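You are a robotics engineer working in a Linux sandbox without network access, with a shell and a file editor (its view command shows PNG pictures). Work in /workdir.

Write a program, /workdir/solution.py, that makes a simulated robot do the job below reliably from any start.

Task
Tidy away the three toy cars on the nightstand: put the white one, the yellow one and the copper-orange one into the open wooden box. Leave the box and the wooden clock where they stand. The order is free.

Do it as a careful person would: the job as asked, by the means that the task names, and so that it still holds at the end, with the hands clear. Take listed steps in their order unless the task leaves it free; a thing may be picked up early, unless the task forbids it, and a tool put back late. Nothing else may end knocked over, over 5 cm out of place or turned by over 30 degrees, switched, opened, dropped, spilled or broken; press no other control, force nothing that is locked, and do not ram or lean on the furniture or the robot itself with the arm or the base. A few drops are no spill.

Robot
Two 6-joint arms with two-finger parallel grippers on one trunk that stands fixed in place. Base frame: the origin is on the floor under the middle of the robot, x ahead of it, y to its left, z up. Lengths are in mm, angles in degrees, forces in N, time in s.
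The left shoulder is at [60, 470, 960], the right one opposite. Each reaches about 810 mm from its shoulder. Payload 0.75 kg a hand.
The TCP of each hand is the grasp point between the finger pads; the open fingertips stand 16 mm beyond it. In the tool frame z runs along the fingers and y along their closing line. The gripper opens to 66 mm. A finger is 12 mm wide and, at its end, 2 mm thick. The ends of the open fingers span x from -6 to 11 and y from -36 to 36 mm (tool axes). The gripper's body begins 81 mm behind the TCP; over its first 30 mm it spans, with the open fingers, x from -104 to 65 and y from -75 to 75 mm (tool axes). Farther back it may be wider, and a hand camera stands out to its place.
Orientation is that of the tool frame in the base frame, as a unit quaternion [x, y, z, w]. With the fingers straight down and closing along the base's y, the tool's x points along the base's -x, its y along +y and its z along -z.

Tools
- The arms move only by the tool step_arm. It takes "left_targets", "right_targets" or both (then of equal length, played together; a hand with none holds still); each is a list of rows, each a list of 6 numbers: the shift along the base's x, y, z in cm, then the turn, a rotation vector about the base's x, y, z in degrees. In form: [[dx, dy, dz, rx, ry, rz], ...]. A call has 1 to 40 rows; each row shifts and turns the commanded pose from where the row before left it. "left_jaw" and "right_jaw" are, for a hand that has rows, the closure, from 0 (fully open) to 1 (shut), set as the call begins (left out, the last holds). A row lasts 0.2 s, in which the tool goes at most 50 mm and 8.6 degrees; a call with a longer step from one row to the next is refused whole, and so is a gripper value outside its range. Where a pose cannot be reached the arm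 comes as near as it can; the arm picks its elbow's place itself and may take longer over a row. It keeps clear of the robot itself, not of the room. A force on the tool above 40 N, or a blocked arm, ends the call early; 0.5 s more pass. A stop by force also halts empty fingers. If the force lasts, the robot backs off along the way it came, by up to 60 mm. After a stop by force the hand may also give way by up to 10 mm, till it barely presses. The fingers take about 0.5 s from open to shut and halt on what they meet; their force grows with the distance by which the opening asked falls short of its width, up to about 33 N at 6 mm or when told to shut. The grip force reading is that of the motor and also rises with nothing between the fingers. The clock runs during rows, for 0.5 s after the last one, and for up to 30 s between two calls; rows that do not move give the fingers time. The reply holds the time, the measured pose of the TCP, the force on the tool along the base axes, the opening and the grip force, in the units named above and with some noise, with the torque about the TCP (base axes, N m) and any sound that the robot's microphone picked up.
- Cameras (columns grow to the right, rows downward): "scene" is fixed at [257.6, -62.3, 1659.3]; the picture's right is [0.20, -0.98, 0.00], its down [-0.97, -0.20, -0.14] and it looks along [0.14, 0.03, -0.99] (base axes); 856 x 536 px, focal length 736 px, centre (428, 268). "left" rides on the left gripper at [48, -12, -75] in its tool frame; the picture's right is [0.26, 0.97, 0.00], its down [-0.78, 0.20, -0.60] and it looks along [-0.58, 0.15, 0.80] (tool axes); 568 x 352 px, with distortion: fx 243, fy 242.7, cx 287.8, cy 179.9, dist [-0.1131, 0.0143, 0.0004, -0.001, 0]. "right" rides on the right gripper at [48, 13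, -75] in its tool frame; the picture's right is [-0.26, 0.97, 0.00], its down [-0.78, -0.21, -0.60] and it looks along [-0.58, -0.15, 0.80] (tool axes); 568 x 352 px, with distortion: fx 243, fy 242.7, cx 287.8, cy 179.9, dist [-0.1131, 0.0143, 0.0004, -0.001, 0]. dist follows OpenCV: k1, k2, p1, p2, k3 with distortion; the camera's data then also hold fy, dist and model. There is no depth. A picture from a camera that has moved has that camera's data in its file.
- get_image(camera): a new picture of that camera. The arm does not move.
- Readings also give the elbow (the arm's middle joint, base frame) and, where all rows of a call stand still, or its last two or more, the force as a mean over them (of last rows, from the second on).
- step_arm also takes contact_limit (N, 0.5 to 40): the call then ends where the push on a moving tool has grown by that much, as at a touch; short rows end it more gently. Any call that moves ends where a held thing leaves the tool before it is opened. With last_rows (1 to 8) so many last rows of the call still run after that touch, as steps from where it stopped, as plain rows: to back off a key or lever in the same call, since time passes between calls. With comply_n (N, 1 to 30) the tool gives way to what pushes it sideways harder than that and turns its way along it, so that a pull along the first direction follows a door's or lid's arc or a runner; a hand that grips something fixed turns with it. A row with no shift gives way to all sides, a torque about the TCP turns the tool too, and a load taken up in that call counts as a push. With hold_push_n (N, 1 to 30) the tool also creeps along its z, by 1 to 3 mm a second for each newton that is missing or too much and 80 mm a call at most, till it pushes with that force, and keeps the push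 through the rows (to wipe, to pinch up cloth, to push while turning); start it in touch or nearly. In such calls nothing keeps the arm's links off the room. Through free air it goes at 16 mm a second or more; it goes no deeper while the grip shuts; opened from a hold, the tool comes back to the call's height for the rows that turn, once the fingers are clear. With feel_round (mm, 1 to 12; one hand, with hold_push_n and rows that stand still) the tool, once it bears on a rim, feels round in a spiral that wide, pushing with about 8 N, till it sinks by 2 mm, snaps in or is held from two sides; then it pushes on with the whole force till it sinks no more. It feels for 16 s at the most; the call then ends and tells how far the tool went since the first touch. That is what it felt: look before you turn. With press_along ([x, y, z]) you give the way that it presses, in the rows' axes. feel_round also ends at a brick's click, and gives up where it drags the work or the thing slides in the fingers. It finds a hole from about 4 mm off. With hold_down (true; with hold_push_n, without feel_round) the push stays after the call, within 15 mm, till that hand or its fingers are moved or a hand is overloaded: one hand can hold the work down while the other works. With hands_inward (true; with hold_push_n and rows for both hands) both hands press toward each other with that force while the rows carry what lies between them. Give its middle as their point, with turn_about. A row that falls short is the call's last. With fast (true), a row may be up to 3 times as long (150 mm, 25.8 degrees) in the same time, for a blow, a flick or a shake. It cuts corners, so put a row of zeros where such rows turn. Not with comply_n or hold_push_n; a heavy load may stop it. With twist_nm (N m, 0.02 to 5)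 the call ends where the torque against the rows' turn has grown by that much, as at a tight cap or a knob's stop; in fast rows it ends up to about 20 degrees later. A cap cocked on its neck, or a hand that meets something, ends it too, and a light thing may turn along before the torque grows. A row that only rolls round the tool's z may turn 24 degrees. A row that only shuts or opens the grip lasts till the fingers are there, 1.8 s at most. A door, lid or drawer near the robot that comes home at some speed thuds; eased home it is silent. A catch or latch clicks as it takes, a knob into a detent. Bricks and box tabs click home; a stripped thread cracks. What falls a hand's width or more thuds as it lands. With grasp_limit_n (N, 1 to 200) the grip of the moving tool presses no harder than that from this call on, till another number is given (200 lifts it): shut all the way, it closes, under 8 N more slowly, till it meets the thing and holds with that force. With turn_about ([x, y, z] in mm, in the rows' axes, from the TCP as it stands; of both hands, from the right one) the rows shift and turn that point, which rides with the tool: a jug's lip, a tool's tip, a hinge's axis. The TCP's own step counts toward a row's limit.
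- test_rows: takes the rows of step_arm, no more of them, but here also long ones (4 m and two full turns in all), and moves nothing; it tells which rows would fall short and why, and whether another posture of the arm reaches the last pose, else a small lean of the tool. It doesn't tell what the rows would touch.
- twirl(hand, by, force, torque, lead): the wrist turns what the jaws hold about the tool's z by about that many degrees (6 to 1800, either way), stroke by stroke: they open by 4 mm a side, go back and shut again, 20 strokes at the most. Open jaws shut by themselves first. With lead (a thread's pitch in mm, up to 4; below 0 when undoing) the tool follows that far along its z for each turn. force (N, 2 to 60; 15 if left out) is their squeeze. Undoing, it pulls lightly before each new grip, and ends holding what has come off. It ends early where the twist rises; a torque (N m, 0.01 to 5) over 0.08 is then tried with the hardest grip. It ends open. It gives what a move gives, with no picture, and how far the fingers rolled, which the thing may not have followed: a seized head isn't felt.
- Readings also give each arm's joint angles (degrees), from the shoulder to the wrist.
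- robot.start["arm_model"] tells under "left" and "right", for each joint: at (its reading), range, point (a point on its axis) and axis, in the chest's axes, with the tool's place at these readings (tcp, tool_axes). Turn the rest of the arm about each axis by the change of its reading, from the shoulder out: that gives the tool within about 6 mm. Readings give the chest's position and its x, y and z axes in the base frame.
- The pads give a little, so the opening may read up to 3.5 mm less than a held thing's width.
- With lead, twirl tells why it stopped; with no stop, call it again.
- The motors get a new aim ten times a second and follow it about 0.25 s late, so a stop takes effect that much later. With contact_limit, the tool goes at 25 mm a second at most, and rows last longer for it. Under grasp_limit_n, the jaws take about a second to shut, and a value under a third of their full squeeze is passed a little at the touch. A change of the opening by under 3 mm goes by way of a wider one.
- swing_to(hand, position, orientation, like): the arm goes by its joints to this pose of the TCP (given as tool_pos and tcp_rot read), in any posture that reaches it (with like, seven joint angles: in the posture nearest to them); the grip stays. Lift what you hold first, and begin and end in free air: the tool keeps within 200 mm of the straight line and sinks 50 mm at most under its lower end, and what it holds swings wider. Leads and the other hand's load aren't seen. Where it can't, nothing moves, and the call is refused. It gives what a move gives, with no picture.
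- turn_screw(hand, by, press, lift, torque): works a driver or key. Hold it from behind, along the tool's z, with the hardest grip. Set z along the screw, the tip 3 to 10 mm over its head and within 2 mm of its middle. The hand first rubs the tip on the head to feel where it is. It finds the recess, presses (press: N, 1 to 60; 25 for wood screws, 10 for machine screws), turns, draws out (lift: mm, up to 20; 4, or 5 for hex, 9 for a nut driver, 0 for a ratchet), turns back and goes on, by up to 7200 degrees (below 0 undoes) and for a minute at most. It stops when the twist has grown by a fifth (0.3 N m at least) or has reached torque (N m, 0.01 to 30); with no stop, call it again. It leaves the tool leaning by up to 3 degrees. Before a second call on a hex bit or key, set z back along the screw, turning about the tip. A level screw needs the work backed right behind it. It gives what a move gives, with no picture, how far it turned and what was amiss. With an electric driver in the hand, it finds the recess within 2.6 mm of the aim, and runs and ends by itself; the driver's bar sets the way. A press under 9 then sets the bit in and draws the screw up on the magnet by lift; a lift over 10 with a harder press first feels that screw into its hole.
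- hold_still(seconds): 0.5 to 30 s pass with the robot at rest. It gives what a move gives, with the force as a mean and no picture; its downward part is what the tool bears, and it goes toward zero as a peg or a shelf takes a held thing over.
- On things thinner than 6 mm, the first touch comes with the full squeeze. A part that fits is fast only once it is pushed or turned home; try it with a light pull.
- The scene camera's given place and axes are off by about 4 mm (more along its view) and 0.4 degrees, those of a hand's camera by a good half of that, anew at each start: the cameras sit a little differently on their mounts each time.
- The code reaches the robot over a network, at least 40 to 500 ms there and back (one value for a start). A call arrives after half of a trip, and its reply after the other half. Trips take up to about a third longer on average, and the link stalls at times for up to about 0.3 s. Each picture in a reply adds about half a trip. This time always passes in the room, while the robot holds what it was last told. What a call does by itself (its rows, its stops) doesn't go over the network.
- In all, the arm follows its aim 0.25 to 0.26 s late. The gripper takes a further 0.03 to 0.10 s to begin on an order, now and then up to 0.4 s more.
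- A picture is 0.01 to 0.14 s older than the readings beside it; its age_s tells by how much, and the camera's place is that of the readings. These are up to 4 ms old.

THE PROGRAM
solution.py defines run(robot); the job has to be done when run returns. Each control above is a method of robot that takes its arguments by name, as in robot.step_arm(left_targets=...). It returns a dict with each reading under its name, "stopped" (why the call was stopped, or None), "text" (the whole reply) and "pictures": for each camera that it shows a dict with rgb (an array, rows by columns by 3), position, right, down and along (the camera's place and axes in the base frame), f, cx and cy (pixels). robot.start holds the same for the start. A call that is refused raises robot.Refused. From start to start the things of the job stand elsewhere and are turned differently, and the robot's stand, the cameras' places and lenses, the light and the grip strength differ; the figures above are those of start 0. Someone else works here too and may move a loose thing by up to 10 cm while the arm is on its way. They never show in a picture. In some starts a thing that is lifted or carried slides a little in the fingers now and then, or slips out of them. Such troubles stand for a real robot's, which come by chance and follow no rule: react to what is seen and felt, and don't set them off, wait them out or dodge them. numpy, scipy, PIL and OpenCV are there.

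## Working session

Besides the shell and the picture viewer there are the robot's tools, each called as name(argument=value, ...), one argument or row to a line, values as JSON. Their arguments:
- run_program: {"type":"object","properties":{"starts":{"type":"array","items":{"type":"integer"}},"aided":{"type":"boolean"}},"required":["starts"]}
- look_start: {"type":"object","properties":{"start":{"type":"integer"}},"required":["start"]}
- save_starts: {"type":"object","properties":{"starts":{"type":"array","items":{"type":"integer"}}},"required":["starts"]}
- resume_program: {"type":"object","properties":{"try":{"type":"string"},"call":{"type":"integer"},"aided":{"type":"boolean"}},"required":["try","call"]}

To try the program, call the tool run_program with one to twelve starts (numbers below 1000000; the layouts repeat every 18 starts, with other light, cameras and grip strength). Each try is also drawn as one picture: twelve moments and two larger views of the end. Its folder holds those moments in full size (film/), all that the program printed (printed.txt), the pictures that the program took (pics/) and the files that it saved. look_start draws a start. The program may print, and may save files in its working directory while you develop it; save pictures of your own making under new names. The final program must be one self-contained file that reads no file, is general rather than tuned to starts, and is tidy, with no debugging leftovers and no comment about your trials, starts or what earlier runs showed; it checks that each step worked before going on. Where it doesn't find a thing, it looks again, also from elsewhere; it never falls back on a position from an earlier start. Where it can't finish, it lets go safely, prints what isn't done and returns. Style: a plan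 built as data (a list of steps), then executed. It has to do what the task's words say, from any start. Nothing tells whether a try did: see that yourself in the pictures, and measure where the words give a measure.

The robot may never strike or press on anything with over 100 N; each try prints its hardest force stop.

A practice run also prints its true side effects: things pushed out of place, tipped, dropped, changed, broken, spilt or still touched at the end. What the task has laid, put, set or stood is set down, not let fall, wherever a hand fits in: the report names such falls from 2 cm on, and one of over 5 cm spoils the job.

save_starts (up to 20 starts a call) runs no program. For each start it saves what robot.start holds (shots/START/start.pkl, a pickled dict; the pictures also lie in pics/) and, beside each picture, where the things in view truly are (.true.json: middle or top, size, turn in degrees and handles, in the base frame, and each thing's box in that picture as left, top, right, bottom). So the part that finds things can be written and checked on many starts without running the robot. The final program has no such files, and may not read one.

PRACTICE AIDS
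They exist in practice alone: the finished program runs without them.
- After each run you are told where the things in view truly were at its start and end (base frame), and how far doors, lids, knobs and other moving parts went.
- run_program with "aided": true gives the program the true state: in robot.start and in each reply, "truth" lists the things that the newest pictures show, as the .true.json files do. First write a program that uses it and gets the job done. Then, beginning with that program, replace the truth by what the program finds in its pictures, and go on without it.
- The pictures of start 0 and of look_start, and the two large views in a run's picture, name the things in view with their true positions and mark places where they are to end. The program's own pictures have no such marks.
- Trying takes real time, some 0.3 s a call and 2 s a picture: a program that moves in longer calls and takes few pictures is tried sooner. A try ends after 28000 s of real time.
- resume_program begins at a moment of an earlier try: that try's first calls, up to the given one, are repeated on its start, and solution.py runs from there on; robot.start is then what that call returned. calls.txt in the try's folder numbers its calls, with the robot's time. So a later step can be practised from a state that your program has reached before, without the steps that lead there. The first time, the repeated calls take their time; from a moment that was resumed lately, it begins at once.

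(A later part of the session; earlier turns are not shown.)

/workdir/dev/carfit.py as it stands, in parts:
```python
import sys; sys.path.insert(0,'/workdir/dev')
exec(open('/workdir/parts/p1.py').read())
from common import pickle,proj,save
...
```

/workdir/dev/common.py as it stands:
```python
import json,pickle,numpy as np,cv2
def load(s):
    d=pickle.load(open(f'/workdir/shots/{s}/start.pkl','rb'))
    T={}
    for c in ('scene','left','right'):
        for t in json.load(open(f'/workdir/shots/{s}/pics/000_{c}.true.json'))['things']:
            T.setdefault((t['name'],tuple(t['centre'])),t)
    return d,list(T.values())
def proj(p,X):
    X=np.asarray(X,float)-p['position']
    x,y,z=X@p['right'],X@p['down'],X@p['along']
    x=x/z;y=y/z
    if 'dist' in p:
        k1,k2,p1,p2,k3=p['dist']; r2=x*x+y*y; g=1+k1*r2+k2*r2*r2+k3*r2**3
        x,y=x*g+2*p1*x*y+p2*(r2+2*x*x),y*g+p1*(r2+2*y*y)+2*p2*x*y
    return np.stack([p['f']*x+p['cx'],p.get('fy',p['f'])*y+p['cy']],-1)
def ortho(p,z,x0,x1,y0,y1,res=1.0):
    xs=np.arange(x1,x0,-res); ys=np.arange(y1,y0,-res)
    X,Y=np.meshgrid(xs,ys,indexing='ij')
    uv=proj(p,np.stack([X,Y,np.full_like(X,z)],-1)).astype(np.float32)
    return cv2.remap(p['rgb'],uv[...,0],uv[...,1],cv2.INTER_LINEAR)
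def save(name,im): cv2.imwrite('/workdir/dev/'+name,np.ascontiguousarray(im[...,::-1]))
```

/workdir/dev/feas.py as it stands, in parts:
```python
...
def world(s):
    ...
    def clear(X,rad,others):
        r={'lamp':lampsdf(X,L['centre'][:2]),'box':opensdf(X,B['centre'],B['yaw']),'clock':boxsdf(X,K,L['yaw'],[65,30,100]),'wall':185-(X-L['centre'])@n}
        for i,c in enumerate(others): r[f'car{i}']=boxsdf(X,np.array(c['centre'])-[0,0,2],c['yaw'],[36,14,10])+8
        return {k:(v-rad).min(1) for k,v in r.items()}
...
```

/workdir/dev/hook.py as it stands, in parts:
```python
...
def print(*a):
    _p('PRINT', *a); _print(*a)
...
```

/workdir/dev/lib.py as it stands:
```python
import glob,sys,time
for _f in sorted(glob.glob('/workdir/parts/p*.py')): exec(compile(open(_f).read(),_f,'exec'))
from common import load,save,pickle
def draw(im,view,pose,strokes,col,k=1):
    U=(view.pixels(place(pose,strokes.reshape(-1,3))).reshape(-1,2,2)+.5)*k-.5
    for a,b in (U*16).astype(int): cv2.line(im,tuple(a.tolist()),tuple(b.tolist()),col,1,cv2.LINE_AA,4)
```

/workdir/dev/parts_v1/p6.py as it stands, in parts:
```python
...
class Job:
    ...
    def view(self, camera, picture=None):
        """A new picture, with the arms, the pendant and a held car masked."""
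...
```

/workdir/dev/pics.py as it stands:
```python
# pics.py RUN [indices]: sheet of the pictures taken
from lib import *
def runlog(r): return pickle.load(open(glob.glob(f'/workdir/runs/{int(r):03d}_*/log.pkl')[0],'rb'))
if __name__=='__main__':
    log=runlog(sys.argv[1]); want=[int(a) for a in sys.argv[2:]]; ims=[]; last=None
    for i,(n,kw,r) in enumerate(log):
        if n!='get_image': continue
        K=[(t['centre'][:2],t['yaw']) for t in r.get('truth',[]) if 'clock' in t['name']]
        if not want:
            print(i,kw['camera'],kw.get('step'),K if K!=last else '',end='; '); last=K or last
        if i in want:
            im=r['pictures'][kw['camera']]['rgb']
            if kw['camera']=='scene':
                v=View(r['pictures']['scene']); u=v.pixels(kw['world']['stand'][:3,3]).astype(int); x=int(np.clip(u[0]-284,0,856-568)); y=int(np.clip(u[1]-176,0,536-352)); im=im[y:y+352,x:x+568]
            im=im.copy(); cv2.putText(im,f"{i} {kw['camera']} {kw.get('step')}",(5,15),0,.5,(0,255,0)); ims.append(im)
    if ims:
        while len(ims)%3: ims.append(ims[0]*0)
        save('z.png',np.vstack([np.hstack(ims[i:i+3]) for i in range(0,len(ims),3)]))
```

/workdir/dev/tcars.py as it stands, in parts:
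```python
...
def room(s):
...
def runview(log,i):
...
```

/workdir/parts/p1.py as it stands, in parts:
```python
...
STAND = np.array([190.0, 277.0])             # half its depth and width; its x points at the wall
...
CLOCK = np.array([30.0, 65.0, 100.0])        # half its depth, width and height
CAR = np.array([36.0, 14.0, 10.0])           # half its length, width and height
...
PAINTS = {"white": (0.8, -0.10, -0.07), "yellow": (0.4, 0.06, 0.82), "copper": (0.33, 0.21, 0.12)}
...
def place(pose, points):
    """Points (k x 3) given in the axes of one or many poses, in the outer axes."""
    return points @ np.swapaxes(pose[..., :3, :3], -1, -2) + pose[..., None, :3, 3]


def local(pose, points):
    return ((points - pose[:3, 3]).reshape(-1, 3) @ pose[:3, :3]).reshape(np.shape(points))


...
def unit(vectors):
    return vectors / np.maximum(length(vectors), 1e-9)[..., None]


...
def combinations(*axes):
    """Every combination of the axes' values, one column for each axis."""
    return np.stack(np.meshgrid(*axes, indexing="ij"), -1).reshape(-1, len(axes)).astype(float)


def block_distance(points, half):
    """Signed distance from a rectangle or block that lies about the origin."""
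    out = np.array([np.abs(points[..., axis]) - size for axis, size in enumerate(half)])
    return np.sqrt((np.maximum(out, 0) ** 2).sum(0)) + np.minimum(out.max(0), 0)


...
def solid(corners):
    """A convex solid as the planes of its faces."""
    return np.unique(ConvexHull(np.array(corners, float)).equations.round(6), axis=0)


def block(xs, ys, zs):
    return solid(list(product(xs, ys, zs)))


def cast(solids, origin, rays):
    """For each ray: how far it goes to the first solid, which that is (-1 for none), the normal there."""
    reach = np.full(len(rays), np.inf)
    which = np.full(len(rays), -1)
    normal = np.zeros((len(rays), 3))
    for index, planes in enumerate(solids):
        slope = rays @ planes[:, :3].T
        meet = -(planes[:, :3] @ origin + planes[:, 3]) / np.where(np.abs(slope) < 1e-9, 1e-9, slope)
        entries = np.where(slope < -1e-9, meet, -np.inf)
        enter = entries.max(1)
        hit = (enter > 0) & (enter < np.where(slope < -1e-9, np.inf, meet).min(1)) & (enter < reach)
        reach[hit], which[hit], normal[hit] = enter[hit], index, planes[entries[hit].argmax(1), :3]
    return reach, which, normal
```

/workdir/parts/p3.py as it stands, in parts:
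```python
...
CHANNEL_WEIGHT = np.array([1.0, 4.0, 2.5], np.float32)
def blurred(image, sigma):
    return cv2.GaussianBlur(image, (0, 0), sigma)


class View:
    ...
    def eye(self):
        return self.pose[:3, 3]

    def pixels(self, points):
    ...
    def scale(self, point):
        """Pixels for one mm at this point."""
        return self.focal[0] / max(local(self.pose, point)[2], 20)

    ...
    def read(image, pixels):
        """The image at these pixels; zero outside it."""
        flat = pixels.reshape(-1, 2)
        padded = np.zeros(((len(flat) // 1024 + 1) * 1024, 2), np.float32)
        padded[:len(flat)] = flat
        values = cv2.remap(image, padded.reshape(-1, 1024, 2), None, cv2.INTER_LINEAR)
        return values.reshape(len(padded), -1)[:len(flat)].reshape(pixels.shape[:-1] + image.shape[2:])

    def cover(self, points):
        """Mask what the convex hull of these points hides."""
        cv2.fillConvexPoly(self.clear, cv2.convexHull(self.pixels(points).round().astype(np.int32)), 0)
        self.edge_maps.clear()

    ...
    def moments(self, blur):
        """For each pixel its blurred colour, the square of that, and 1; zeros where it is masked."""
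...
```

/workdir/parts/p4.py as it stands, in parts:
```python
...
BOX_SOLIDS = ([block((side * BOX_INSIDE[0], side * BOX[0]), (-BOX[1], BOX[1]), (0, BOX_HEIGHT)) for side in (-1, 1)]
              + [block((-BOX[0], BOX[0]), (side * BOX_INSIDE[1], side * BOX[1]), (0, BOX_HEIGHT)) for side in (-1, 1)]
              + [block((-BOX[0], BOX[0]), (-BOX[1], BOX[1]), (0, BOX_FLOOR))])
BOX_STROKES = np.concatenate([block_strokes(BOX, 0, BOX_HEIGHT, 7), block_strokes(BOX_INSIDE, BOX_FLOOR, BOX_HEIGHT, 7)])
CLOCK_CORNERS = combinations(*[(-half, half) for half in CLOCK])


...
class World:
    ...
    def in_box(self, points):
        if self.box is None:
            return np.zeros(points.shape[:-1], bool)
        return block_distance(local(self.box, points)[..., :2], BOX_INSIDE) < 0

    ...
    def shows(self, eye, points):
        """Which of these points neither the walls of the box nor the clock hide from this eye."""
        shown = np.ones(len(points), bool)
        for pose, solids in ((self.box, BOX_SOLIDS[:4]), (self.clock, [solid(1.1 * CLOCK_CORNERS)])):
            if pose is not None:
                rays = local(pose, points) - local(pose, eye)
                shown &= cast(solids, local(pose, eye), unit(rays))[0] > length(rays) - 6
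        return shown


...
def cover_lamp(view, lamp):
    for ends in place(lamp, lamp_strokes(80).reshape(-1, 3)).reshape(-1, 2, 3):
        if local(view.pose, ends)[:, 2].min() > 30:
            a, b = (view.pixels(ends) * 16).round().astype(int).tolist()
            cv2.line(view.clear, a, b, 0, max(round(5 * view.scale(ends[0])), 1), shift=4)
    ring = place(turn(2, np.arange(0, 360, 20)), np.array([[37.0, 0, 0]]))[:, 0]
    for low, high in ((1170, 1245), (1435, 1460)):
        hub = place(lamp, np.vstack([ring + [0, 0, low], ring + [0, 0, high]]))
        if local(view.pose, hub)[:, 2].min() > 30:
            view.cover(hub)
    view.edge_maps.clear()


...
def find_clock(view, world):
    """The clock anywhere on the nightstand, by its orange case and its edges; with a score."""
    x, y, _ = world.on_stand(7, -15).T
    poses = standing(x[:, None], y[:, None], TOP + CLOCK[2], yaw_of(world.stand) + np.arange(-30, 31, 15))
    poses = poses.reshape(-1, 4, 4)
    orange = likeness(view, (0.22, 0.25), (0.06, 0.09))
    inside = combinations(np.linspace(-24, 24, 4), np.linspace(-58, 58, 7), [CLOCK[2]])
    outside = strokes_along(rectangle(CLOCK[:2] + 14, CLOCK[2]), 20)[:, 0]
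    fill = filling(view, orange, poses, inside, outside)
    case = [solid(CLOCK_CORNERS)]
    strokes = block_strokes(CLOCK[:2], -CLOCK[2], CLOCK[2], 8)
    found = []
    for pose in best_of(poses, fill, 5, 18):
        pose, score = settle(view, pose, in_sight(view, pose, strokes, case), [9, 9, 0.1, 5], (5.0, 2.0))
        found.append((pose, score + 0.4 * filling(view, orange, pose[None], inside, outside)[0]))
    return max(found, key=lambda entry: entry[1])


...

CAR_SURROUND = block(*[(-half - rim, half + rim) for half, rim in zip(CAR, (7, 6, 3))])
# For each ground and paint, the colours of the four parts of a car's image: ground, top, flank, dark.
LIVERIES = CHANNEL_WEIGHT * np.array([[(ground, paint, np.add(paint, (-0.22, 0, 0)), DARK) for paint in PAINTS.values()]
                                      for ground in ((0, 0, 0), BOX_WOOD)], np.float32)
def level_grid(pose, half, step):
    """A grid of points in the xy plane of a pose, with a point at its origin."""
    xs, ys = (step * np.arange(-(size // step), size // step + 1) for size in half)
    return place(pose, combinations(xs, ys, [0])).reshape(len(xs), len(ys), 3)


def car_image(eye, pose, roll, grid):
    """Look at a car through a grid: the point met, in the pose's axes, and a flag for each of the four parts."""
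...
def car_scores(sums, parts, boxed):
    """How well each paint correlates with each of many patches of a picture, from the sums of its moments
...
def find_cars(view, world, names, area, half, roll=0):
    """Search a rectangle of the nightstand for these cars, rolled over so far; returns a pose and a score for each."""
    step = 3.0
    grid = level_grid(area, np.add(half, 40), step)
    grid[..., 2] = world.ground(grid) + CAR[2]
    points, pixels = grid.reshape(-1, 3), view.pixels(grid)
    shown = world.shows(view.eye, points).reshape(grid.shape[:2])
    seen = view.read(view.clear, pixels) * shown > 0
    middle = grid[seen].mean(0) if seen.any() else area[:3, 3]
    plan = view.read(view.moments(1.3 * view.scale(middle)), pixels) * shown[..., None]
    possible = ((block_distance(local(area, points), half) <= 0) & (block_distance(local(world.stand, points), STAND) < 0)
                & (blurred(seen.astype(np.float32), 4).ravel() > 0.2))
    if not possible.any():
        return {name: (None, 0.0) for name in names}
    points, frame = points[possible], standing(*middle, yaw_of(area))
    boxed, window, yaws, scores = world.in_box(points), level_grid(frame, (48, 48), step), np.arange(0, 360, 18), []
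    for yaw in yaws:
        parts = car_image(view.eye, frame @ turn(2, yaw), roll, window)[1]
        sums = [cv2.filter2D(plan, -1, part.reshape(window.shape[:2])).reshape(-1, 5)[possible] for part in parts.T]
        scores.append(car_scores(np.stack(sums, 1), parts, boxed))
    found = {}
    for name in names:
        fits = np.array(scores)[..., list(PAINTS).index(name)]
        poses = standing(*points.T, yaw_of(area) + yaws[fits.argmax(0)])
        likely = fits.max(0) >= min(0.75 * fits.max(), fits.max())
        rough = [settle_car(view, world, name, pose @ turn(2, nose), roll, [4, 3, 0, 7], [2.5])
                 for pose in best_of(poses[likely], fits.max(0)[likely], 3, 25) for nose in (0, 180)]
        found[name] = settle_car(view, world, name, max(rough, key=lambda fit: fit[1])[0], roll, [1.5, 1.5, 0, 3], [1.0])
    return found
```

View /workdir/dev/z.png

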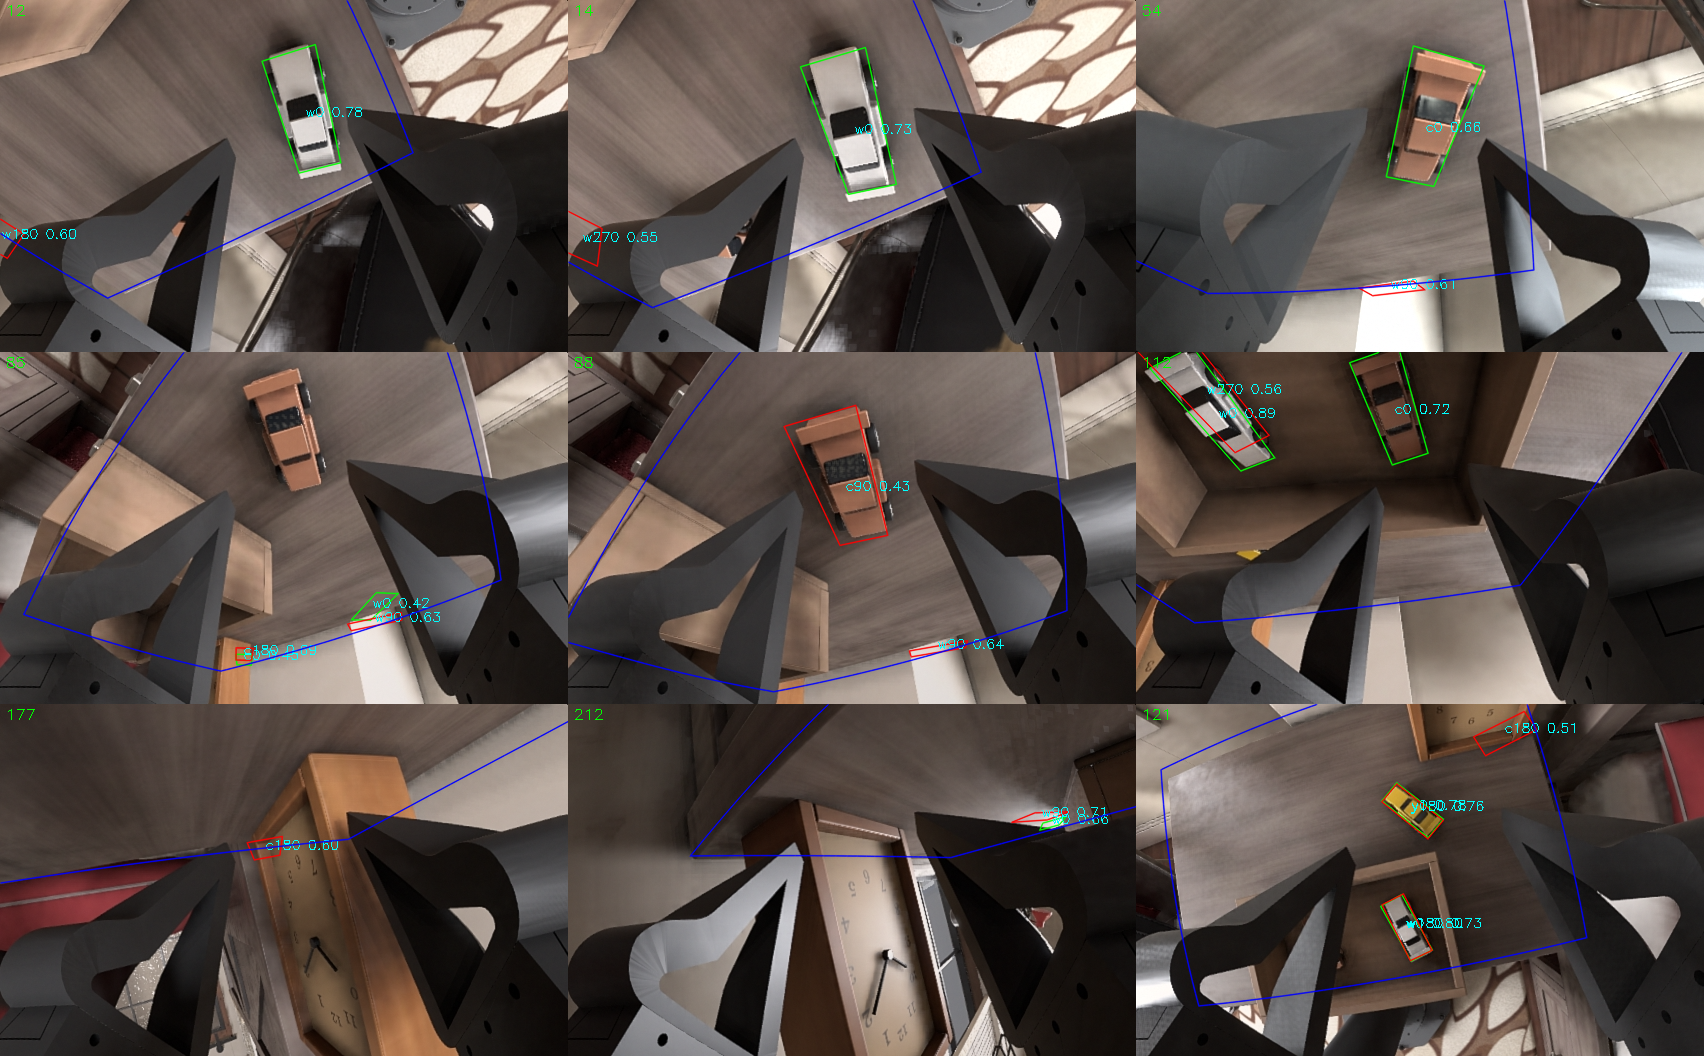

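```bash
cd /workdir && python - <<'EOF'
p='parts/p4.py'; s=open(p).read()
s=s.replace('''        """Which of these points neither the walls of the box nor the clock hide from this eye."""
        shown = np.ones(len(points), bool)
        for pose, solids in ((self.box, BOX_SOLIDS[:4]), (self.clock, [solid(1.1 * CLOCK_CORNERS)])):''','''        """Which of these points the eye looks down on, with neither the box nor the clock in between."""
        shown = unit(eye - points)[:, 2] > 0.5
        for pose, solids in ((self.box, BOX_SOLIDS[:4]), (self.clock, [centred_block(CLOCK + 8)])):''')
s=s.replace("CAR_SURROUND = block(*[(-half - rim, half + rim) for half, rim in zip(CAR, (7, 6, 3))])","CAR_SURROUND = centred_block(CAR + (7, 6, 3))")
s=s.replace("CLOCK_CORNERS = combinations(*[(-half, half) for half in CLOCK])\n","")
s=s.replace("case = [solid(CLOCK_CORNERS)]","case = [centred_block(CLOCK)]")
s=s.replace("step = 3.0\n","step = 3.3\n").replace("np.arange(0, 360, 18)","np.arange(0, 360, 20)").replace("np.add(half, 40)","np.add(half, 25)").replace("level_grid(frame, (48, 48), step)","level_grid(frame, (47, 47), step)")
s=s.replace("""    shown = world.shows(view.eye, points).reshape""","""    shown = world.shows(view.eye, points).reshape""")
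s=s.replace("block_distance(local(world.stand, points), STAND) < 0)\n                & (blurred(seen.astype(np.float32), 4).ravel() > 0.2))","block_distance(local(world.stand, points), STAND) < 0)\n                & (blurred(seen.astype(np.float32), 3).ravel() > 0.3))")
s=s.replace("""cv2.filter2D(plan, -1, part.reshape(window.shape[:2])).reshape(-1, 5)[possible] for part in parts.T]""","""cv2.filter2D(plan, -1, part.reshape(window.shape[:2]), borderType=cv2.BORDER_CONSTANT) for part in parts.T]""").replace("car_scores(np.stack(sums, 1), parts, boxed)","car_scores(np.stack(sums, 2).reshape(-1, 4, 5)[possible], parts, boxed)")
s=s.replace("likely = fits.max(0) >= min(0.75 * fits.max(), fits.max())","likely = fits.max(0) >= fits.max() - 0.15")
open(p,'w').write(s)
p='parts/p1.py'; s=open(p).read()
s=s.replace('''def cast(solids''','''def centred_block(half):
    return block(*[(-size, size) for size in half])


def cast(solids''')
open(p,'w').write(s)
EOF
cd dev; export OMP_NUM_THREADS=1 OPENBLAS_NUM_THREADS=1; time python tcars.py r 6 -r | cut -c1-260; time python tcars.py
```

```text
6  12 r close_in w 0.78   3/  1  y 0.00 130/-38  c 0.34 108/-89  t 3.1 |90 w 0.35  35/  1  y 0.00 142/ 37  c 0.33 129/-36  |180 w 0.45  34/  1  y 0.00 134/-85  c 0.43 130/-81  |270 w 0.33  13/  2! y 0.00 124/-48  c 0.22 124/-51 
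6  14 r close_in w 0.72   1/  1  y 0.00 108/ 88  c 0.33 108/ 87  t 3.0 |90 w 0.30  77/-54  y 0.00 117/-78  c 0.31 118/-76  |180 w 0.59  79/ 86! y 0.00 129/-62  c 0.33 123/-80  |270 w 0.38  25/ 56  y 0.00 108/-84  c 0.30 111/ 88 
6  16 r close_in w 0.73   2/  1  y 0.00 114/ 10  c 0.25 108/ 78  t 3.6 |90 w 0.36  35/ -2  y 0.00 118/-53  c 0.28 112/-86  |180 w 0.58  81/ 85! y 0.00  75/-68  c 0.21  50/ -2  |270 w 0.35  33/ -1  y 0.00 111/-63  c 0.37 109/ 87 
6  29 r aim_at_b w 0.48 155/-59  y 0.00  60/ 71  c 0.00  61/ 66  t 4.3 |90 w 0.30  45/-10  y 0.00  53/ 86  c 0.00  52/ 86  |180 w 0.73 150/-56! y 0.00  57/ 71  c 0.00  56/ 71  |270 w 0.32  45/-10  y 0.00  53/ 86  c 0.00  53/ 85 
6  45 r confirm  w 0.85   2/ -0  y 0.00   2/ -0! c 0.00   2/ -0! t 2.6 |90 w 0.22  71/-25  y 0.00 137/ 37  c 0.27  70/-90  |180 w 0.74   3/ -1  y 0.00 129/-18  c 0.00   2/ -1! |270 w 0.52  41/-19! y -0.00 178/-18  c 0.25 140/-47 
6  48 s look     w 0.84  10/  0  y 0.64  13/  2  c 0.60   9/ -1  t 2.5 |90 w 0.38   5/  2! y 0.34   8/-67! c 0.35  19/-16! |180 w 0.74   9/  2  y 0.66  11/  6  c 0.55  10/ -2  |270 w 0.37   4/  1! y 0.39  40/ 30  c 0.32  19/-14!
6  52 l close_in w 0.30  55/ 43  y 0.00   3/  3! c 0.73   3/  3  t 2.9 |90 w -0.00 154/-18  y 0.00 128/ 53  c 0.00 150/ 47  |180 w 0.36  53/ 45  y 0.00   3/  3! c 0.58   4/  3  |270 w -0.00 155/-14  y 0.10 162/ 53  c 0.29  10/ 35!
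6  54 l close_in w 0.28  57/-25  y 0.00   3/  3! c 0.66   3/  3  t 3.0 |90 w 0.24  51/ 12  y 0.00   3/  4! c 0.37   5/-86! |180 w 0.34  50/ 18  y 0.00   5/  3! c 0.56   5/  3  |270 w 0.24  50/-12  y 0.00   5/-85! c 0.37   5/-85!
6  77 l confirm  w 0.17 120/-27  y 0.00   6/  2! c 0.72   6/  2  t 2.9 |90 w 0.33 123/ -4  y -0.01 102/ 24  c 0.33   8/-34! |180 w 0.34 129/-18  y 0.00   6/  2! c 0.57   6/  2  |270 w 0.30 122/  0  y 0.00  83/ 34  c 0.34   7/-34!
6  80 s look     w 0.84  10/  0  y 0.64  13/  2  c 0.63   8/ -1  t 2.7 |90 w 0.35  91/ 23  y 0.28   6/-81! c 0.36 112/ 69  |180 w 0.74   9/  2  y 0.66  11/  6  c 0.55   9/ -1  |270 w 0.29  91/ 24  y 0.39 144/-59  c 0.31 109/ 82 
6  85 r close_in w 0.25  72/ -1  y 0.00   4/  1! c 0.73   4/  1  t 3.1 |90 w 0.24  74/-74  y 0.15  91/ 14  c 0.34   9/ 36! |180 w 0.29  92/  3  y 0.00 126/-17  c 0.59   5/  1  |270 w 0.22  74/-75  y 0.00 104/ 20  c 0.32  10/ 34!
6  88 r close_in w 0.32  87/-55  y 0.00   2/  0! c 0.73   2/  0  t 2.7 |90 w 0.32  99/ 33  y 0.14 111/ 71  c 0.40   7/ 88! |180 w 0.40 102/-35  y 0.00   4/  1! c 0.58   4/  1  |270 w 0.31  99/ 33  y 0.00 109/ 67  c 0.40   8/ 88!
6 100 r aim_at_b w 0.88   3/  1  y 0.00 119/ 26  c 0.37 123/ 27  t 3.3 |90 w 0.25  74/-27  y 0.00 127/ 19  c 0.45 151/ 82  |180 w 0.73   3/  3  y 0.00 147/ 27  c 0.42 148/ 21  |270 w 0.21  74/-37  y 0.00 128/ 23  c 0.50 127/ 21!
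6 112 r confirm  w 0.89   3/  1  y 0.17  41/ 62  c 0.72   3/  0  t 2.6 |90 w 0.64   3/ -1  y 0.14  19/ 47! c 0.14  57/ -7  |180 w 0.74   3/  3  y 0.00  37/ -4  c 0.58   4/ -0  |270 w 0.63   4/  4  y 0.17  20/ 42! c 0.20  57/-10 
6 115 s look     w 0.84  10/  0  y 0.64  13/  2  c 0.57   9/ -0  t 2.4 |90 w 0.41  53/-19  y 0.38  90/ 64  c 0.39  35/-12  |180 w 0.74   9/  2  y 0.67  11/  6  c 0.50  10/  1! |270 w 0.37   4/  1! y 0.35  87/ 73  c 0.37  34/-13 
6 121 r look     w 0.80   9/ -0  y 0.78  10/  2  c 0.44  90/ 53  t 2.7 |90 w 0.51   6/ -5  y 0.35  11/ -4! c 0.42  90/ 52  |180 w 0.73   9/ -2  y 0.76  11/  2  c 0.52 158/ 77! |270 w 0.42   4/  2! y 0.38  12/  1! c 0.41  89/ 52 
6 128 r close_in w 0.43 153/ 74  y 0.86   3/  1  c 0.00   3/  1! t 3.4 |90 w 0.54 141/ 77! y 0.48  32/ 88  c 0.21  79/-53  |180 w 0.44 140/ 64  y 0.78   3/ -0  c 0.21  96/ 27  |270 w 0.55 141/ 77! y 0.49  32/ 88  c 0.17  91/  7 
6 130 r close_in w 0.29 110/-81  y 0.86   3/  0  c 0.36  62/ -2  t 2.8 |90 w 0.35 112/ -0  y 0.00  68/ -1  c 0.40  69/ -2  |180 w 0.43 108/-82  y 0.79   4/  0  c 0.42  62/ -2  |270 w 0.17 105/-88  y 0.47  30/ 90  c 0.38  70/  7 
6 145 r aim_at_b w 0.87   3/ -0  y 0.30  31/-56  c 0.09  46/  5  t 3.0 |90 w 0.53   5/ -2  y 0.23  26/ 89  c 0.29  48/ 85  |180 w 0.80   2/  0  y 0.41  46/ 82  c 0.29  49/-25  |270 w 0.53   8/  2  y 0.37  71/-14  c 0.27  49/ 85 
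6 160 r confirm  w 0.89   3/  1  y 0.85   3/ -0  c 0.65   3/ -1  t 2.4 |90 w 0.38  13/ -2! y 0.40   2/ -3! c 0.36   4/-12! |180 w 0.80   2/ -0  y 0.74   4/ -1  c 0.45   5/ -2! |270 w 0.38   6/  1! y 0.40  35/ 27  c 0.38  10/-26!
6 164 s look     w 0.84  10/  0  y 0.59   9/  4  c 0.56   9/ -0  t 2.4 |90 w 0.08  80/ 74  y 0.29  36/-71  c 0.37  34/-13  |180 w 0.75   9/  2  y 0.65   9/  4  c 0.51  10/  1  |270 w 0.36   3/ -0! y 0.29   7/ 75! c 0.35  34/-13 
6 169 r look     w 0.83   9/ -0  y 0.52  11/ -1  c 0.44 221/ 72  t 2.8 |90 w 0.51   6/ -6  y 0.49  25/ -1  c 0.43 219/ 72  |180 w 0.76   9/ -3  y 0.57  13/  0  c 0.52 266/-88! |270 w 0.42   4/  1! y 0.50  15/  0! c 0.43 218/ 72 
6 177 r close_in w 0.28 126/-41  y 0.00 185/ 87  c 0.15 199/ 62  t 3.8 |90 w 0.27 133/-24  y 0.20 176/-78  c 0.22 202/ 74  |180 w 0.36 142/-68  y 0.00 195/-71  c 0.19 198/ 47  |270 w 0.29 134/-26  y 0.22 175/-79  c 0.17 193/ 31 
6 181 s look     w 0.84  10/  0  y 0.60   9/  4  c 0.56   9/ -0  t 2.6 |90 w 0.38   5/  2! y 0.26  32/-22  c 0.37  34/-13  |180 w 0.75   9/  2  y 0.65   9/  4  c 0.50  10/  1  |270 w 0.37   4/  1! y 0.29   7/ 72! c 0.37  34/-13 
6 187 r look     w 0.83   9/ -1  y 0.46  11/ -2! c 0.44 221/ 71  t 3.3 |90 w 0.51   6/ -5  y 0.49  28/ -3  c 0.43 219/ 72  |180 w 0.76   9/ -3  y 0.50  13/  3! c 0.50 267/-85! |270 w 0.42   4/  1! y 0.47  27/ -4  c 0.43 219/ 72 
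6 195 r close_in w 0.43 218/  1  y 0.00 253/ 70  c 0.46 257/ 72  t 3.6 |90 w 0.47 214/-11  y 0.37 239/ 67  c 0.43 255/ 72  |180 w 0.38 213/-39  y 0.00 268/ 89  c 0.51 251/ 72! |270 w 0.47 214/-11  y 0.26 247/ 76  c 0.37 251/ 72 
6 199 s look     w 0.84  10/  0  y 0.59   9/  4  c 0.56  10/  0  t 2.7 |90 w 0.38   5/  2! y 0.29  35/-71  c 0.38  34/-13  |180 w 0.75   9/  2  y 0.64   9/  4  c 0.51  10/  1  |270 w 0.38   4/  1! y 0.28   8/ 68! c 0.37  34/-13 
6 205 r look     w 0.82   8/ -0  y 0.54  11/ -1  c 0.45 252/ 70  t 2.7 |90 w 0.52   6/ -5  y 0.46  25/ -1! c 0.34 274/-89  |180 w 0.75   9/ -3  y 0.59  13/  0  c 0.54 248/ 69! |270 w 0.43   4/  0! y 0.52  16/  2  c 0.38 273/-88 
6 212 r close_in w 0.21 235/-29  y 0.00 226/-14  c 0.12 263/-23  t 4.0 |90 w 0.59 258/-21! y 0.00 264/ 23  c 0.22 269/-53  |180 w 0.54 256/-28! y 0.00 266/-44  c 0.17 281/-22  |270 w 0.60 258/-24! y 0.00 287/-19  c 0.13 272/-40 
6 215 s look     w 0.84  10/  0  y 0.60   9/  4  c 0.56   9/ -0  t 2.4 |90 w 0.38   4/  1! y 0.27  32/-21  c 0.38  35/-13  |180 w 0.75   9/  2  y 0.65   9/  4  c 0.51  10/  1  |270 w 0.37   4/  0! y 0.29   8/ 69! c 0.37  34/-12 
6 219 r look     w 0.83   9/ -0  y 0.47  11/ -1! c 0.44 253/ 71  t 3.1 |90 w 0.51   6/ -5  y 0.43  12/  3! c 0.35 273/-89  |180 w 0.76   9/ -3  y 0.50  13/  1  c 0.54 262/ 90! |270 w 0.42   4/  1! y 0.44  27/ -6  c 0.41 271/-87 
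  0 w 0.72   7/  0  y 0.72   5/  2  c 0.65   5/  1  t 2.6
  1 w 0.71  12/  0  y 0.60   8/  2  c 0.44  13/ -1! t 2.9
  2 w 0.73   3/ -1  y 0.61   9/ -1  c 0.59   4/ -0  t 2.5
  3 w 0.73   9/ -1  y 0.72   9/  0  c 0.69   9/ -0  t 2.8
  4 w 0.71   6/ -1  y 0.65   9/ -0  c 0.55   5/ -0  t 2.6
  5 w 0.74   4/  0  y 0.67   9/ -0  c 0.52   8/  0  t 2.6
  6 w 0.69   7/ -0  y 0.66   8/  1  c 0.55   6/  0  t 2.7
  7 w 0.66   6/ -2  y 0.59   5/ -0  c 0.58   8/  1  t 2.2
  8 w 0.71   2/  1  y 0.77   2/  1  c 0.58   2/  0  t 2.9
  9 w 0.78   5/ -0  y 0.72   8/ -1  c 0.69   7/  1  t 2.8
 10 w 0.75   8/  0  y 0.65  13/  2  c 0.48 107/-35  t 2.6
 11 w 0.82   5/  0  y 0.74   5/  1  c 0.64   4/ -1  t 2.7
 12 w 0.68   7/  1  y 0.69   6/ -1  c 0.56   6/  1  t 3.0
 13 w 0.64   9/  0  y 0.72   8/  0  c 0.54  10/ -0  t 2.9
 14 w 0.64   4/ -2  y 0.75   3/  1  c 0.59   2/  0  t 2.6
 15 w 0.64   9/  0  y 0.70   8/  2  c 0.62   9/  1  t 2.7
 16 w 0.70  10/ -0  y 0.73   9/  1  c 0.56   9/  0  t 2.7
 17 w 0.68   7/ -0  y 0.81   7/ -0  c 0.60   6/ -1  t 2.8
 18 w 0.48   8/ -2! y 0.61   9/ -1  c 0.56  10/  2  t 2.8
 19 w 0.38  43/-10  y 0.56   6/ -0  c 0.49   6/  2! t 3.1
 20 w 0.69   6/  0  y 0.73   6/  0  c 0.52   7/ -0  t 2.6
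 21 w 0.72   8/ -0  y 0.72  12/  0  c 0.46   8/ -0! t 2.8
 22 w 0.62  13/ -0  y 0.70  13/  1  c 0.45  15/ -1! t 2.6
 23 w 0.65  15/  0  y 0.62  16/  2  c 0.45  15/  5! t 2.9
 24 w 0.72   8/ -0  y 0.60  10/ -1  c 0.50   8/ -1  t 2.9
 25 w 0.56 155/ 26! y 0.53  13/ -4  c 0.49  16/  0! t 3.1
 26 w 0.37 223/  5  y 0.36   8/  2! c 0.49   8/  0! t 2.8
 27 w 0.68   4/  1  y 0.78   5/  1  c 0.70   4/  1  t 2.6
 28 w 0.75   8/  0  y 0.71   7/ -1  c 0.46   8/  0! t 2.9
 29 w 0.69   7/ -0  y 0.55   9/ -0  c 0.28  70/ 16  t 2.5
 30 w 0.71  19/  0  y 0.57  24/ -3  c 0.52  22/  2  t 2.4
 31 w 0.64   1/  0  y 0.00 242/ 68  c 0.49   3/ -0! t 2.9
 32 w 0.71   8/  1  y 0.67  12/ -1  c 0.55   9/  0  t 2.8
 33 w 0.67  14/  0  y 0.74  15/  2  c 0.54  15/ -0  t 2.7
 34 w 0.58   6/ -1  y 0.71   5/  0  c 0.48   6/ -2! t 2.7
 35 w 0.67  10/ -1  y 0.52   5/ -0  c 0.32   8/  2! t 2.4
real	3m11.458s
user	5m52.963s
sys	0m2.507s

real	3m48.746s
user	7m14.573s
sys	0m10.401s
```

```bash
cd /workdir/dev; export OMP_NUM_THREADS=1 OPENBLAS_NUM_THREADS=1; cat > t2.py <<'EOF'
from tcars import *
import tcars
def feats(v,w,name,pose,roll):
    points,parts=car_image(v.eye,pose,roll,level_grid(pose,(56,44),1.6)); points,parts=points[parts.any(1)],parts[parts.any(1)]
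    un=parts*w.shows(v.eye,place(pose,points))[:,None]; M=v.moments(.7*v.scale(pose[:3,3]))
    return un.T@v.read(M,v.pixels(place(pose,points))),parts.sum(0),bool(w.in_box(pose[:3,3]))
def job(a):
    if a[0]=='s': v,w,T=room(a[1]); rolls=(0,180) if a[1]%3==0 else (0,)
    else:
        v,w,T=runview(LOG,a[1]); rolls=(0,90,180)
        if any(h['car'] for h in LOG[a[1]][1]['hands'].values()): return []
    out=[]; C=[t['centre'] for t in T if 'toy' in t['name']]
    real={}
    for r in rolls:
        F=find_cars(v,w,PAINTS,w.stand,STAND,r)
        for n,(c,sc) in F.items():
            if c is None or sc<.25: continue
            d=min([np.hypot(*(c[:2,3]-x[:2])) for x in C]+[999])
            if r and d<45: continue
            out.append((a,n,r,sc,d<25,*feats(v,w,n,c,r)))
        if r==0:   # hide the real cars, to collect false matches
            for x in C: v.cover(np.array(x)+combinations((-45,45),(-45,45),[0]))
            v.moment_maps.clear()
            for n,(c,sc) in find_cars(v,w,PAINTS,w.stand,STAND,0).items():
                if c is not None and sc>.25: out.append((a,n,0,sc,False,*feats(v,w,n,c,0)))
    return out
if __name__=='__main__':
    from multiprocessing import Pool
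    cv2.setNumThreads(1); LOG=runlog(6)
    J=[('s',s) for s in range(36)]+[('r',i) for i,(n,kw,r) in enumerate(LOG) if n=='get_image' and kw.get('world') and kw['world']['box'] is not None and i not in (181,187,199,205,215)]
    R=sum(Pool(2).map(job,J,1),[]); pickle.dump(R,open('out/feats.pkl','wb'))
EOF
time python t2.py; cat > t3.py <<'EOF'
from lib import *
np.set_printoptions(precision=2,suppress=True,linewidth=200)
R=pickle.load(open('out/feats.pkl','rb'))
for n in PAINTS:
  for true in (True,False):
    S=[r for r in R if r[1]==n and r[4]==true]
    for boxed in (False,True):
      X=[]
      for a,_,roll,sc,_,sums,parts,b in S:
        if b!=boxed or (not true and sc<.4): continue
        L=LIVERIES[int(b),list(PAINTS).index(n)]; N=sums[:,4].sum(); sh=sums[:,4]/N; m=sums[:,:3].sum(0)/N; mo=sh@L
        vs=sums[:,3].sum()/N-m@m; vo=sh@(L**2).sum(1)-mo@mo; P=sums[:,:3]/(sums[:,4:]+1e-6)/CHANNEL_WEIGHT
        X.append(np.r_[sc,vs/vo,N/parts.sum(),(m-mo)/CHANNEL_WEIGHT,P[0],P[1]-P[0],P[2]-P[0],P[3]-P[0],roll])
      if not X: continue
      X=np.array(X); print(n,true,'boxed' if boxed else 'stand',len(X))
      if true: print(np.percentile(X,(3,50,97),axis=0))
      else: print(X[np.argsort(-X[:,0])[:12]])
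EOF
python t3.py
```

```text
white True stand 36
[[ 0.58  0.72  0.6  -0.23 -0.06 -0.04 -0.2  -0.06 -0.03  0.52 -0.16 -0.11 -0.12 -0.12 -0.07 -0.78 -0.1  -0.06  0.  ]
 [ 0.7   1.    1.   -0.   -0.03 -0.01 -0.04 -0.03 -0.02  0.68 -0.1  -0.07  0.21 -0.05 -0.03 -0.23 -0.06 -0.03  0.  ]
 [ 0.78  1.71  1.    0.31 -0.01  0.    0.34  0.01 -0.01  0.9  -0.05 -0.03  0.5   0.03  0.02  0.14 -0.01  0.02  0.  ]]
white True boxed 10
[[ 0.81  1.01  0.76 -0.86 -0.02 -0.01 -1.4   0.08  0.09  1.11 -0.21 -0.18  0.31 -0.2  -0.19 -0.12 -0.16 -0.16  0.  ]
 [ 0.84  1.04  1.   -0.46  0.    0.01 -0.91  0.1   0.11  1.24 -0.19 -0.15  0.89 -0.18 -0.15 -0.03 -0.14 -0.13  0.  ]
 [ 0.89  1.21  1.   -0.06  0.07  0.07 -0.54  0.19  0.19  1.38 -0.18 -0.14  1.36 -0.08 -0.07  0.08 -0.13 -0.13  0.  ]]
white False stand 42
[[  0.71   1.89   0.29  -0.56   0.08   0.07  -0.85   0.1    0.1    1.15  -0.13  -0.11   1.31  -0.14  -0.12  -0.04  -0.01   0.02 180.  ]
 [  0.65   0.62   0.38  -0.37   0.09   0.04  -0.1    0.1    0.02   0.38  -0.12  -0.05   0.33  -0.12  -0.04   0.35  -0.13  -0.04 180.  ]
 [  0.64   0.87   0.5   -0.24   0.03   0.04  -0.25  -0.     0.01   0.73  -0.06  -0.03   0.53  -0.06  -0.06   0.06   0.03   0.02 180.  ]
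 [  0.61   0.84   0.49  -0.22   0.04   0.05  -0.19   0.01   0.02   0.66  -0.07  -0.03   0.45  -0.07  -0.06   0.03   0.03   0.01 180.  ]
 [  0.61   0.3    0.72  -0.07   0.     0.03   0.04  -0.03   0.01   0.43  -0.04  -0.02   0.16  -0.03  -0.02   0.04  -0.02  -0.01 180.  ]
 [  0.61   0.3    0.7   -0.09   0.01   0.03   0.03  -0.02   0.01   0.42  -0.04  -0.02   0.16  -0.03  -0.02   0.03  -0.02  -0.   180.  ]
 [  0.59   0.31   0.72  -0.06   0.     0.03   0.04  -0.03   0.01   0.44  -0.03  -0.02   0.21  -0.03  -0.01   0.09  -0.02  -0.01 180.  ]
 [  0.59   0.48   0.32  -0.64   0.11   0.07  -0.69   0.08   0.04   0.56  -0.08  -0.03   0.52  -0.06  -0.03   0.31  -0.04  -0.02  90.  ]
 [  0.57   0.86   0.39  -0.67   0.09   0.03  -0.42   0.1    0.02   0.38  -0.11  -0.05   0.44  -0.13  -0.04   0.19  -0.07  -0.03 180.  ]
 [  0.54   1.21   0.47   0.06   0.04   0.02  -0.04   0.01   0.     0.04  -0.01  -0.     0.71  -0.04  -0.03   0.05  -0.02  -0.    90.  ]
 [  0.54   0.34   0.34  -0.74   0.11   0.07  -0.65   0.06   0.04   0.47  -0.04  -0.03  -0.14   0.04   0.01   0.16  -0.01  -0.01 180.  ]
 [  0.53   0.77   0.69  -0.05   0.07   0.03   0.19   0.08   0.02   0.33  -0.12  -0.05  -0.19  -0.08  -0.02  -0.    -0.03  -0.01 180.  ]]
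white False boxed 7
[[ 0.56  0.23  0.4  -0.38  0.09  0.08 -0.67  0.1   0.1   0.49 -0.02 -0.01  0.15 -0.02 -0.01  0.11 -0.    0.01 90.  ]
 [ 0.56  0.21  0.28 -0.39  0.08  0.08 -0.34  0.13  0.13  0.37 -0.11 -0.09  0.15 -0.04 -0.04  0.09 -0.06 -0.04  0.  ]
 [ 0.56  0.21  0.28 -0.39  0.08  0.08 -0.34  0.13  0.13  0.37 -0.11 -0.09  0.15 -0.04 -0.04  0.09 -0.06 -0.04  0.  ]
 [ 0.51  0.12  0.82 -0.04  0.1   0.12 -0.19  0.14  0.16  0.35 -0.05 -0.04  0.37 -0.06 -0.06  0.39 -0.05 -0.05  0.  ]
 [ 0.48  0.2   0.39 -1.18  0.18  0.17 -1.38  0.16  0.16  0.64 -0.01  0.    0.74 -0.02  0.    0.67 -0.01  0.01  0.  ]
 [ 0.45  0.05  0.6  -0.23  0.1   0.1  -0.36  0.14  0.16  0.21 -0.03 -0.04  0.36 -0.14 -0.16  0.23 -0.03 -0.03  0.  ]
 [ 0.44  0.11  0.6  -0.12  0.11  0.12 -0.22  0.13  0.15  0.32 -0.03 -0.03  0.58 -0.06 -0.05  0.29 -0.02 -0.02  0.  ]]
yellow True stand 41
[[ 0.52  0.84  0.49 -0.54  0.01  0.02 -0.65  0.01  0.03  0.27 -0.01  0.55 -0.39 -0.06 -0.14 -0.65 -0.03  0.11  0.  ]
 [ 0.69  1.11  0.97 -0.31  0.03  0.1  -0.38  0.03  0.11  0.44  0.04  0.7   0.1   0.03  0.58 -0.22  0.03  0.35  0.  ]
 [ 0.85  1.59  1.   -0.1   0.06  0.16 -0.15  0.06  0.18  0.53  0.08  0.85  0.68  0.13  0.89  0.07  0.11  0.58  0.  ]]
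yellow True boxed 4
[[ 0.47  0.78  0.35 -1.02  0.03  0.03 -1.47  0.11  0.18  0.58 -0.02  0.56 -0.06 -0.01  0.45 -0.13 -0.08  0.07  0.  ]
 [ 0.55  0.86  0.66 -0.73  0.05  0.07 -1.08  0.14  0.21  0.64 -0.02  0.57  0.11  0.    0.5  -0.12 -0.04  0.15  0.  ]
 [ 0.82  1.05  0.99 -0.57  0.09  0.13 -0.98  0.18  0.24  0.81 -0.02  0.62  0.71  0.02  0.7  -0.06 -0.01  0.37  0.  ]]
yellow False stand 1
[[ 0.44  1.24  0.31 -0.23  0.02  0.02 -0.18  0.02  0.04  0.14  0.06  0.72  0.35  0.05  0.73 -0.19  0.02  0.09  0.  ]]
copper True stand 41
[[ 0.44  0.88  0.47 -0.29 -0.03 -0.02 -0.32 -0.04 -0.03  0.13  0.11  0.1  -0.59 -0.01 -0.01 -0.73 -0.03 -0.04  0.  ]
 [ 0.56  1.18  0.86 -0.06  0.    0.   -0.09 -0.   -0.01  0.29  0.18  0.12 -0.17  0.15  0.1  -0.43  0.06  0.05  0.  ]
 [ 0.73  2.88  1.    0.17  0.02  0.02  0.19  0.02  0.01  0.38  0.21  0.15  0.18  0.22  0.18 -0.04  0.17  0.13  0.  ]]
copper True boxed 4
[[ 0.56  0.89  0.85 -1.11  0.04  0.03 -1.53  0.15  0.15  0.64  0.06 -0.05 -0.46 -0.15 -0.15 -0.19 -0.07 -0.12  0.  ]
 [ 0.61  0.97  0.95 -0.79  0.05  0.04 -1.22  0.16  0.17  0.66  0.07 -0.03  0.61 -0.03 -0.06 -0.16 -0.02 -0.1   0.  ]
 [ 0.72  1.04  0.97 -0.62  0.09  0.08 -1.04  0.2   0.21  0.71  0.1  -0.    1.07  0.12  0.02 -0.1   0.02 -0.06  0.  ]]
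copper False stand 22
[[  0.54   1.2    0.58  -0.56   0.05   0.1   -0.53   0.07   0.08   0.12   0.16   0.18   0.08   0.05   0.05  -0.13   0.02  -0.01 180.  ]
 [  0.52   1.2    0.53  -0.58   0.05   0.1   -0.57   0.06   0.07   0.14   0.17   0.19   0.09   0.08   0.09  -0.08   0.03   0.02 180.  ]
 [  0.52   1.18   0.52  -0.61   0.05   0.1   -0.59   0.07   0.08   0.15   0.16   0.17   0.08   0.07   0.06  -0.09   0.01  -0.01 180.  ]
 [  0.51   0.96   0.38  -0.22   0.     0.05  -0.15   0.01   0.01   0.01   0.19   0.22   0.05   0.12   0.15  -0.04   0.04   0.02 180.  ]
 [  0.49   0.17   0.49  -0.16   0.01   0.04  -0.25   0.05   0.05   0.01   0.05   0.06  -0.01   0.01   0.01  -0.17   0.    -0.    90.  ]
 [  0.48   0.96   0.53  -0.07  -0.     0.08  -0.15   0.03   0.02   0.38   0.14   0.21  -0.17   0.03   0.01   0.26   0.09   0.14   0.  ]
 [  0.46   0.92   0.51  -0.48   0.07   0.11  -0.49   0.06   0.05   0.08   0.19   0.24   0.01   0.14   0.17  -0.02   0.13   0.15   0.  ]
 [  0.46   0.95   0.51  -0.44   0.06   0.12  -0.43   0.06   0.05   0.06   0.19   0.24  -0.01   0.14   0.17  -0.05   0.12   0.15   0.  ]
 [  0.46   0.94   0.32  -0.19   0.02   0.07  -0.16   0.01   0.01   0.04   0.2    0.24  -0.01   0.12   0.13  -0.05   0.11   0.11   0.  ]
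 [  0.46   0.94   0.32  -0.19   0.02   0.07  -0.16   0.01   0.01   0.04   0.2    0.24  -0.01   0.12   0.13  -0.05   0.11   0.11   0.  ]
 [  0.46   0.95   0.51  -0.46   0.06   0.11  -0.46   0.05   0.05   0.05   0.19   0.24   0.     0.13   0.16  -0.02   0.12   0.15   0.  ]
 [  0.44   1.11   0.52  -0.46   0.06   0.11  -0.39   0.05   0.04  -0.12   0.2    0.25  -0.02   0.13   0.15  -0.18   0.12   0.15   0.  ]]
copper False boxed 2
[[  0.73   0.75   0.36  -1.01  -0.04   0.04  -1.37   0.14   0.15   0.65   0.     0.02   0.77  -0.01  -0.01   1.37  -0.14  -0.15 180.  ]
 [  0.44   0.18   0.44  -0.64  -0.07   0.    -0.74   0.1    0.12   0.25   0.01   0.01   0.74  -0.1   -0.12   0.74  -0.1   -0.12 180.  ]]
real	4m32.730s
user	8m38.035s
sys	0m5.669s
```

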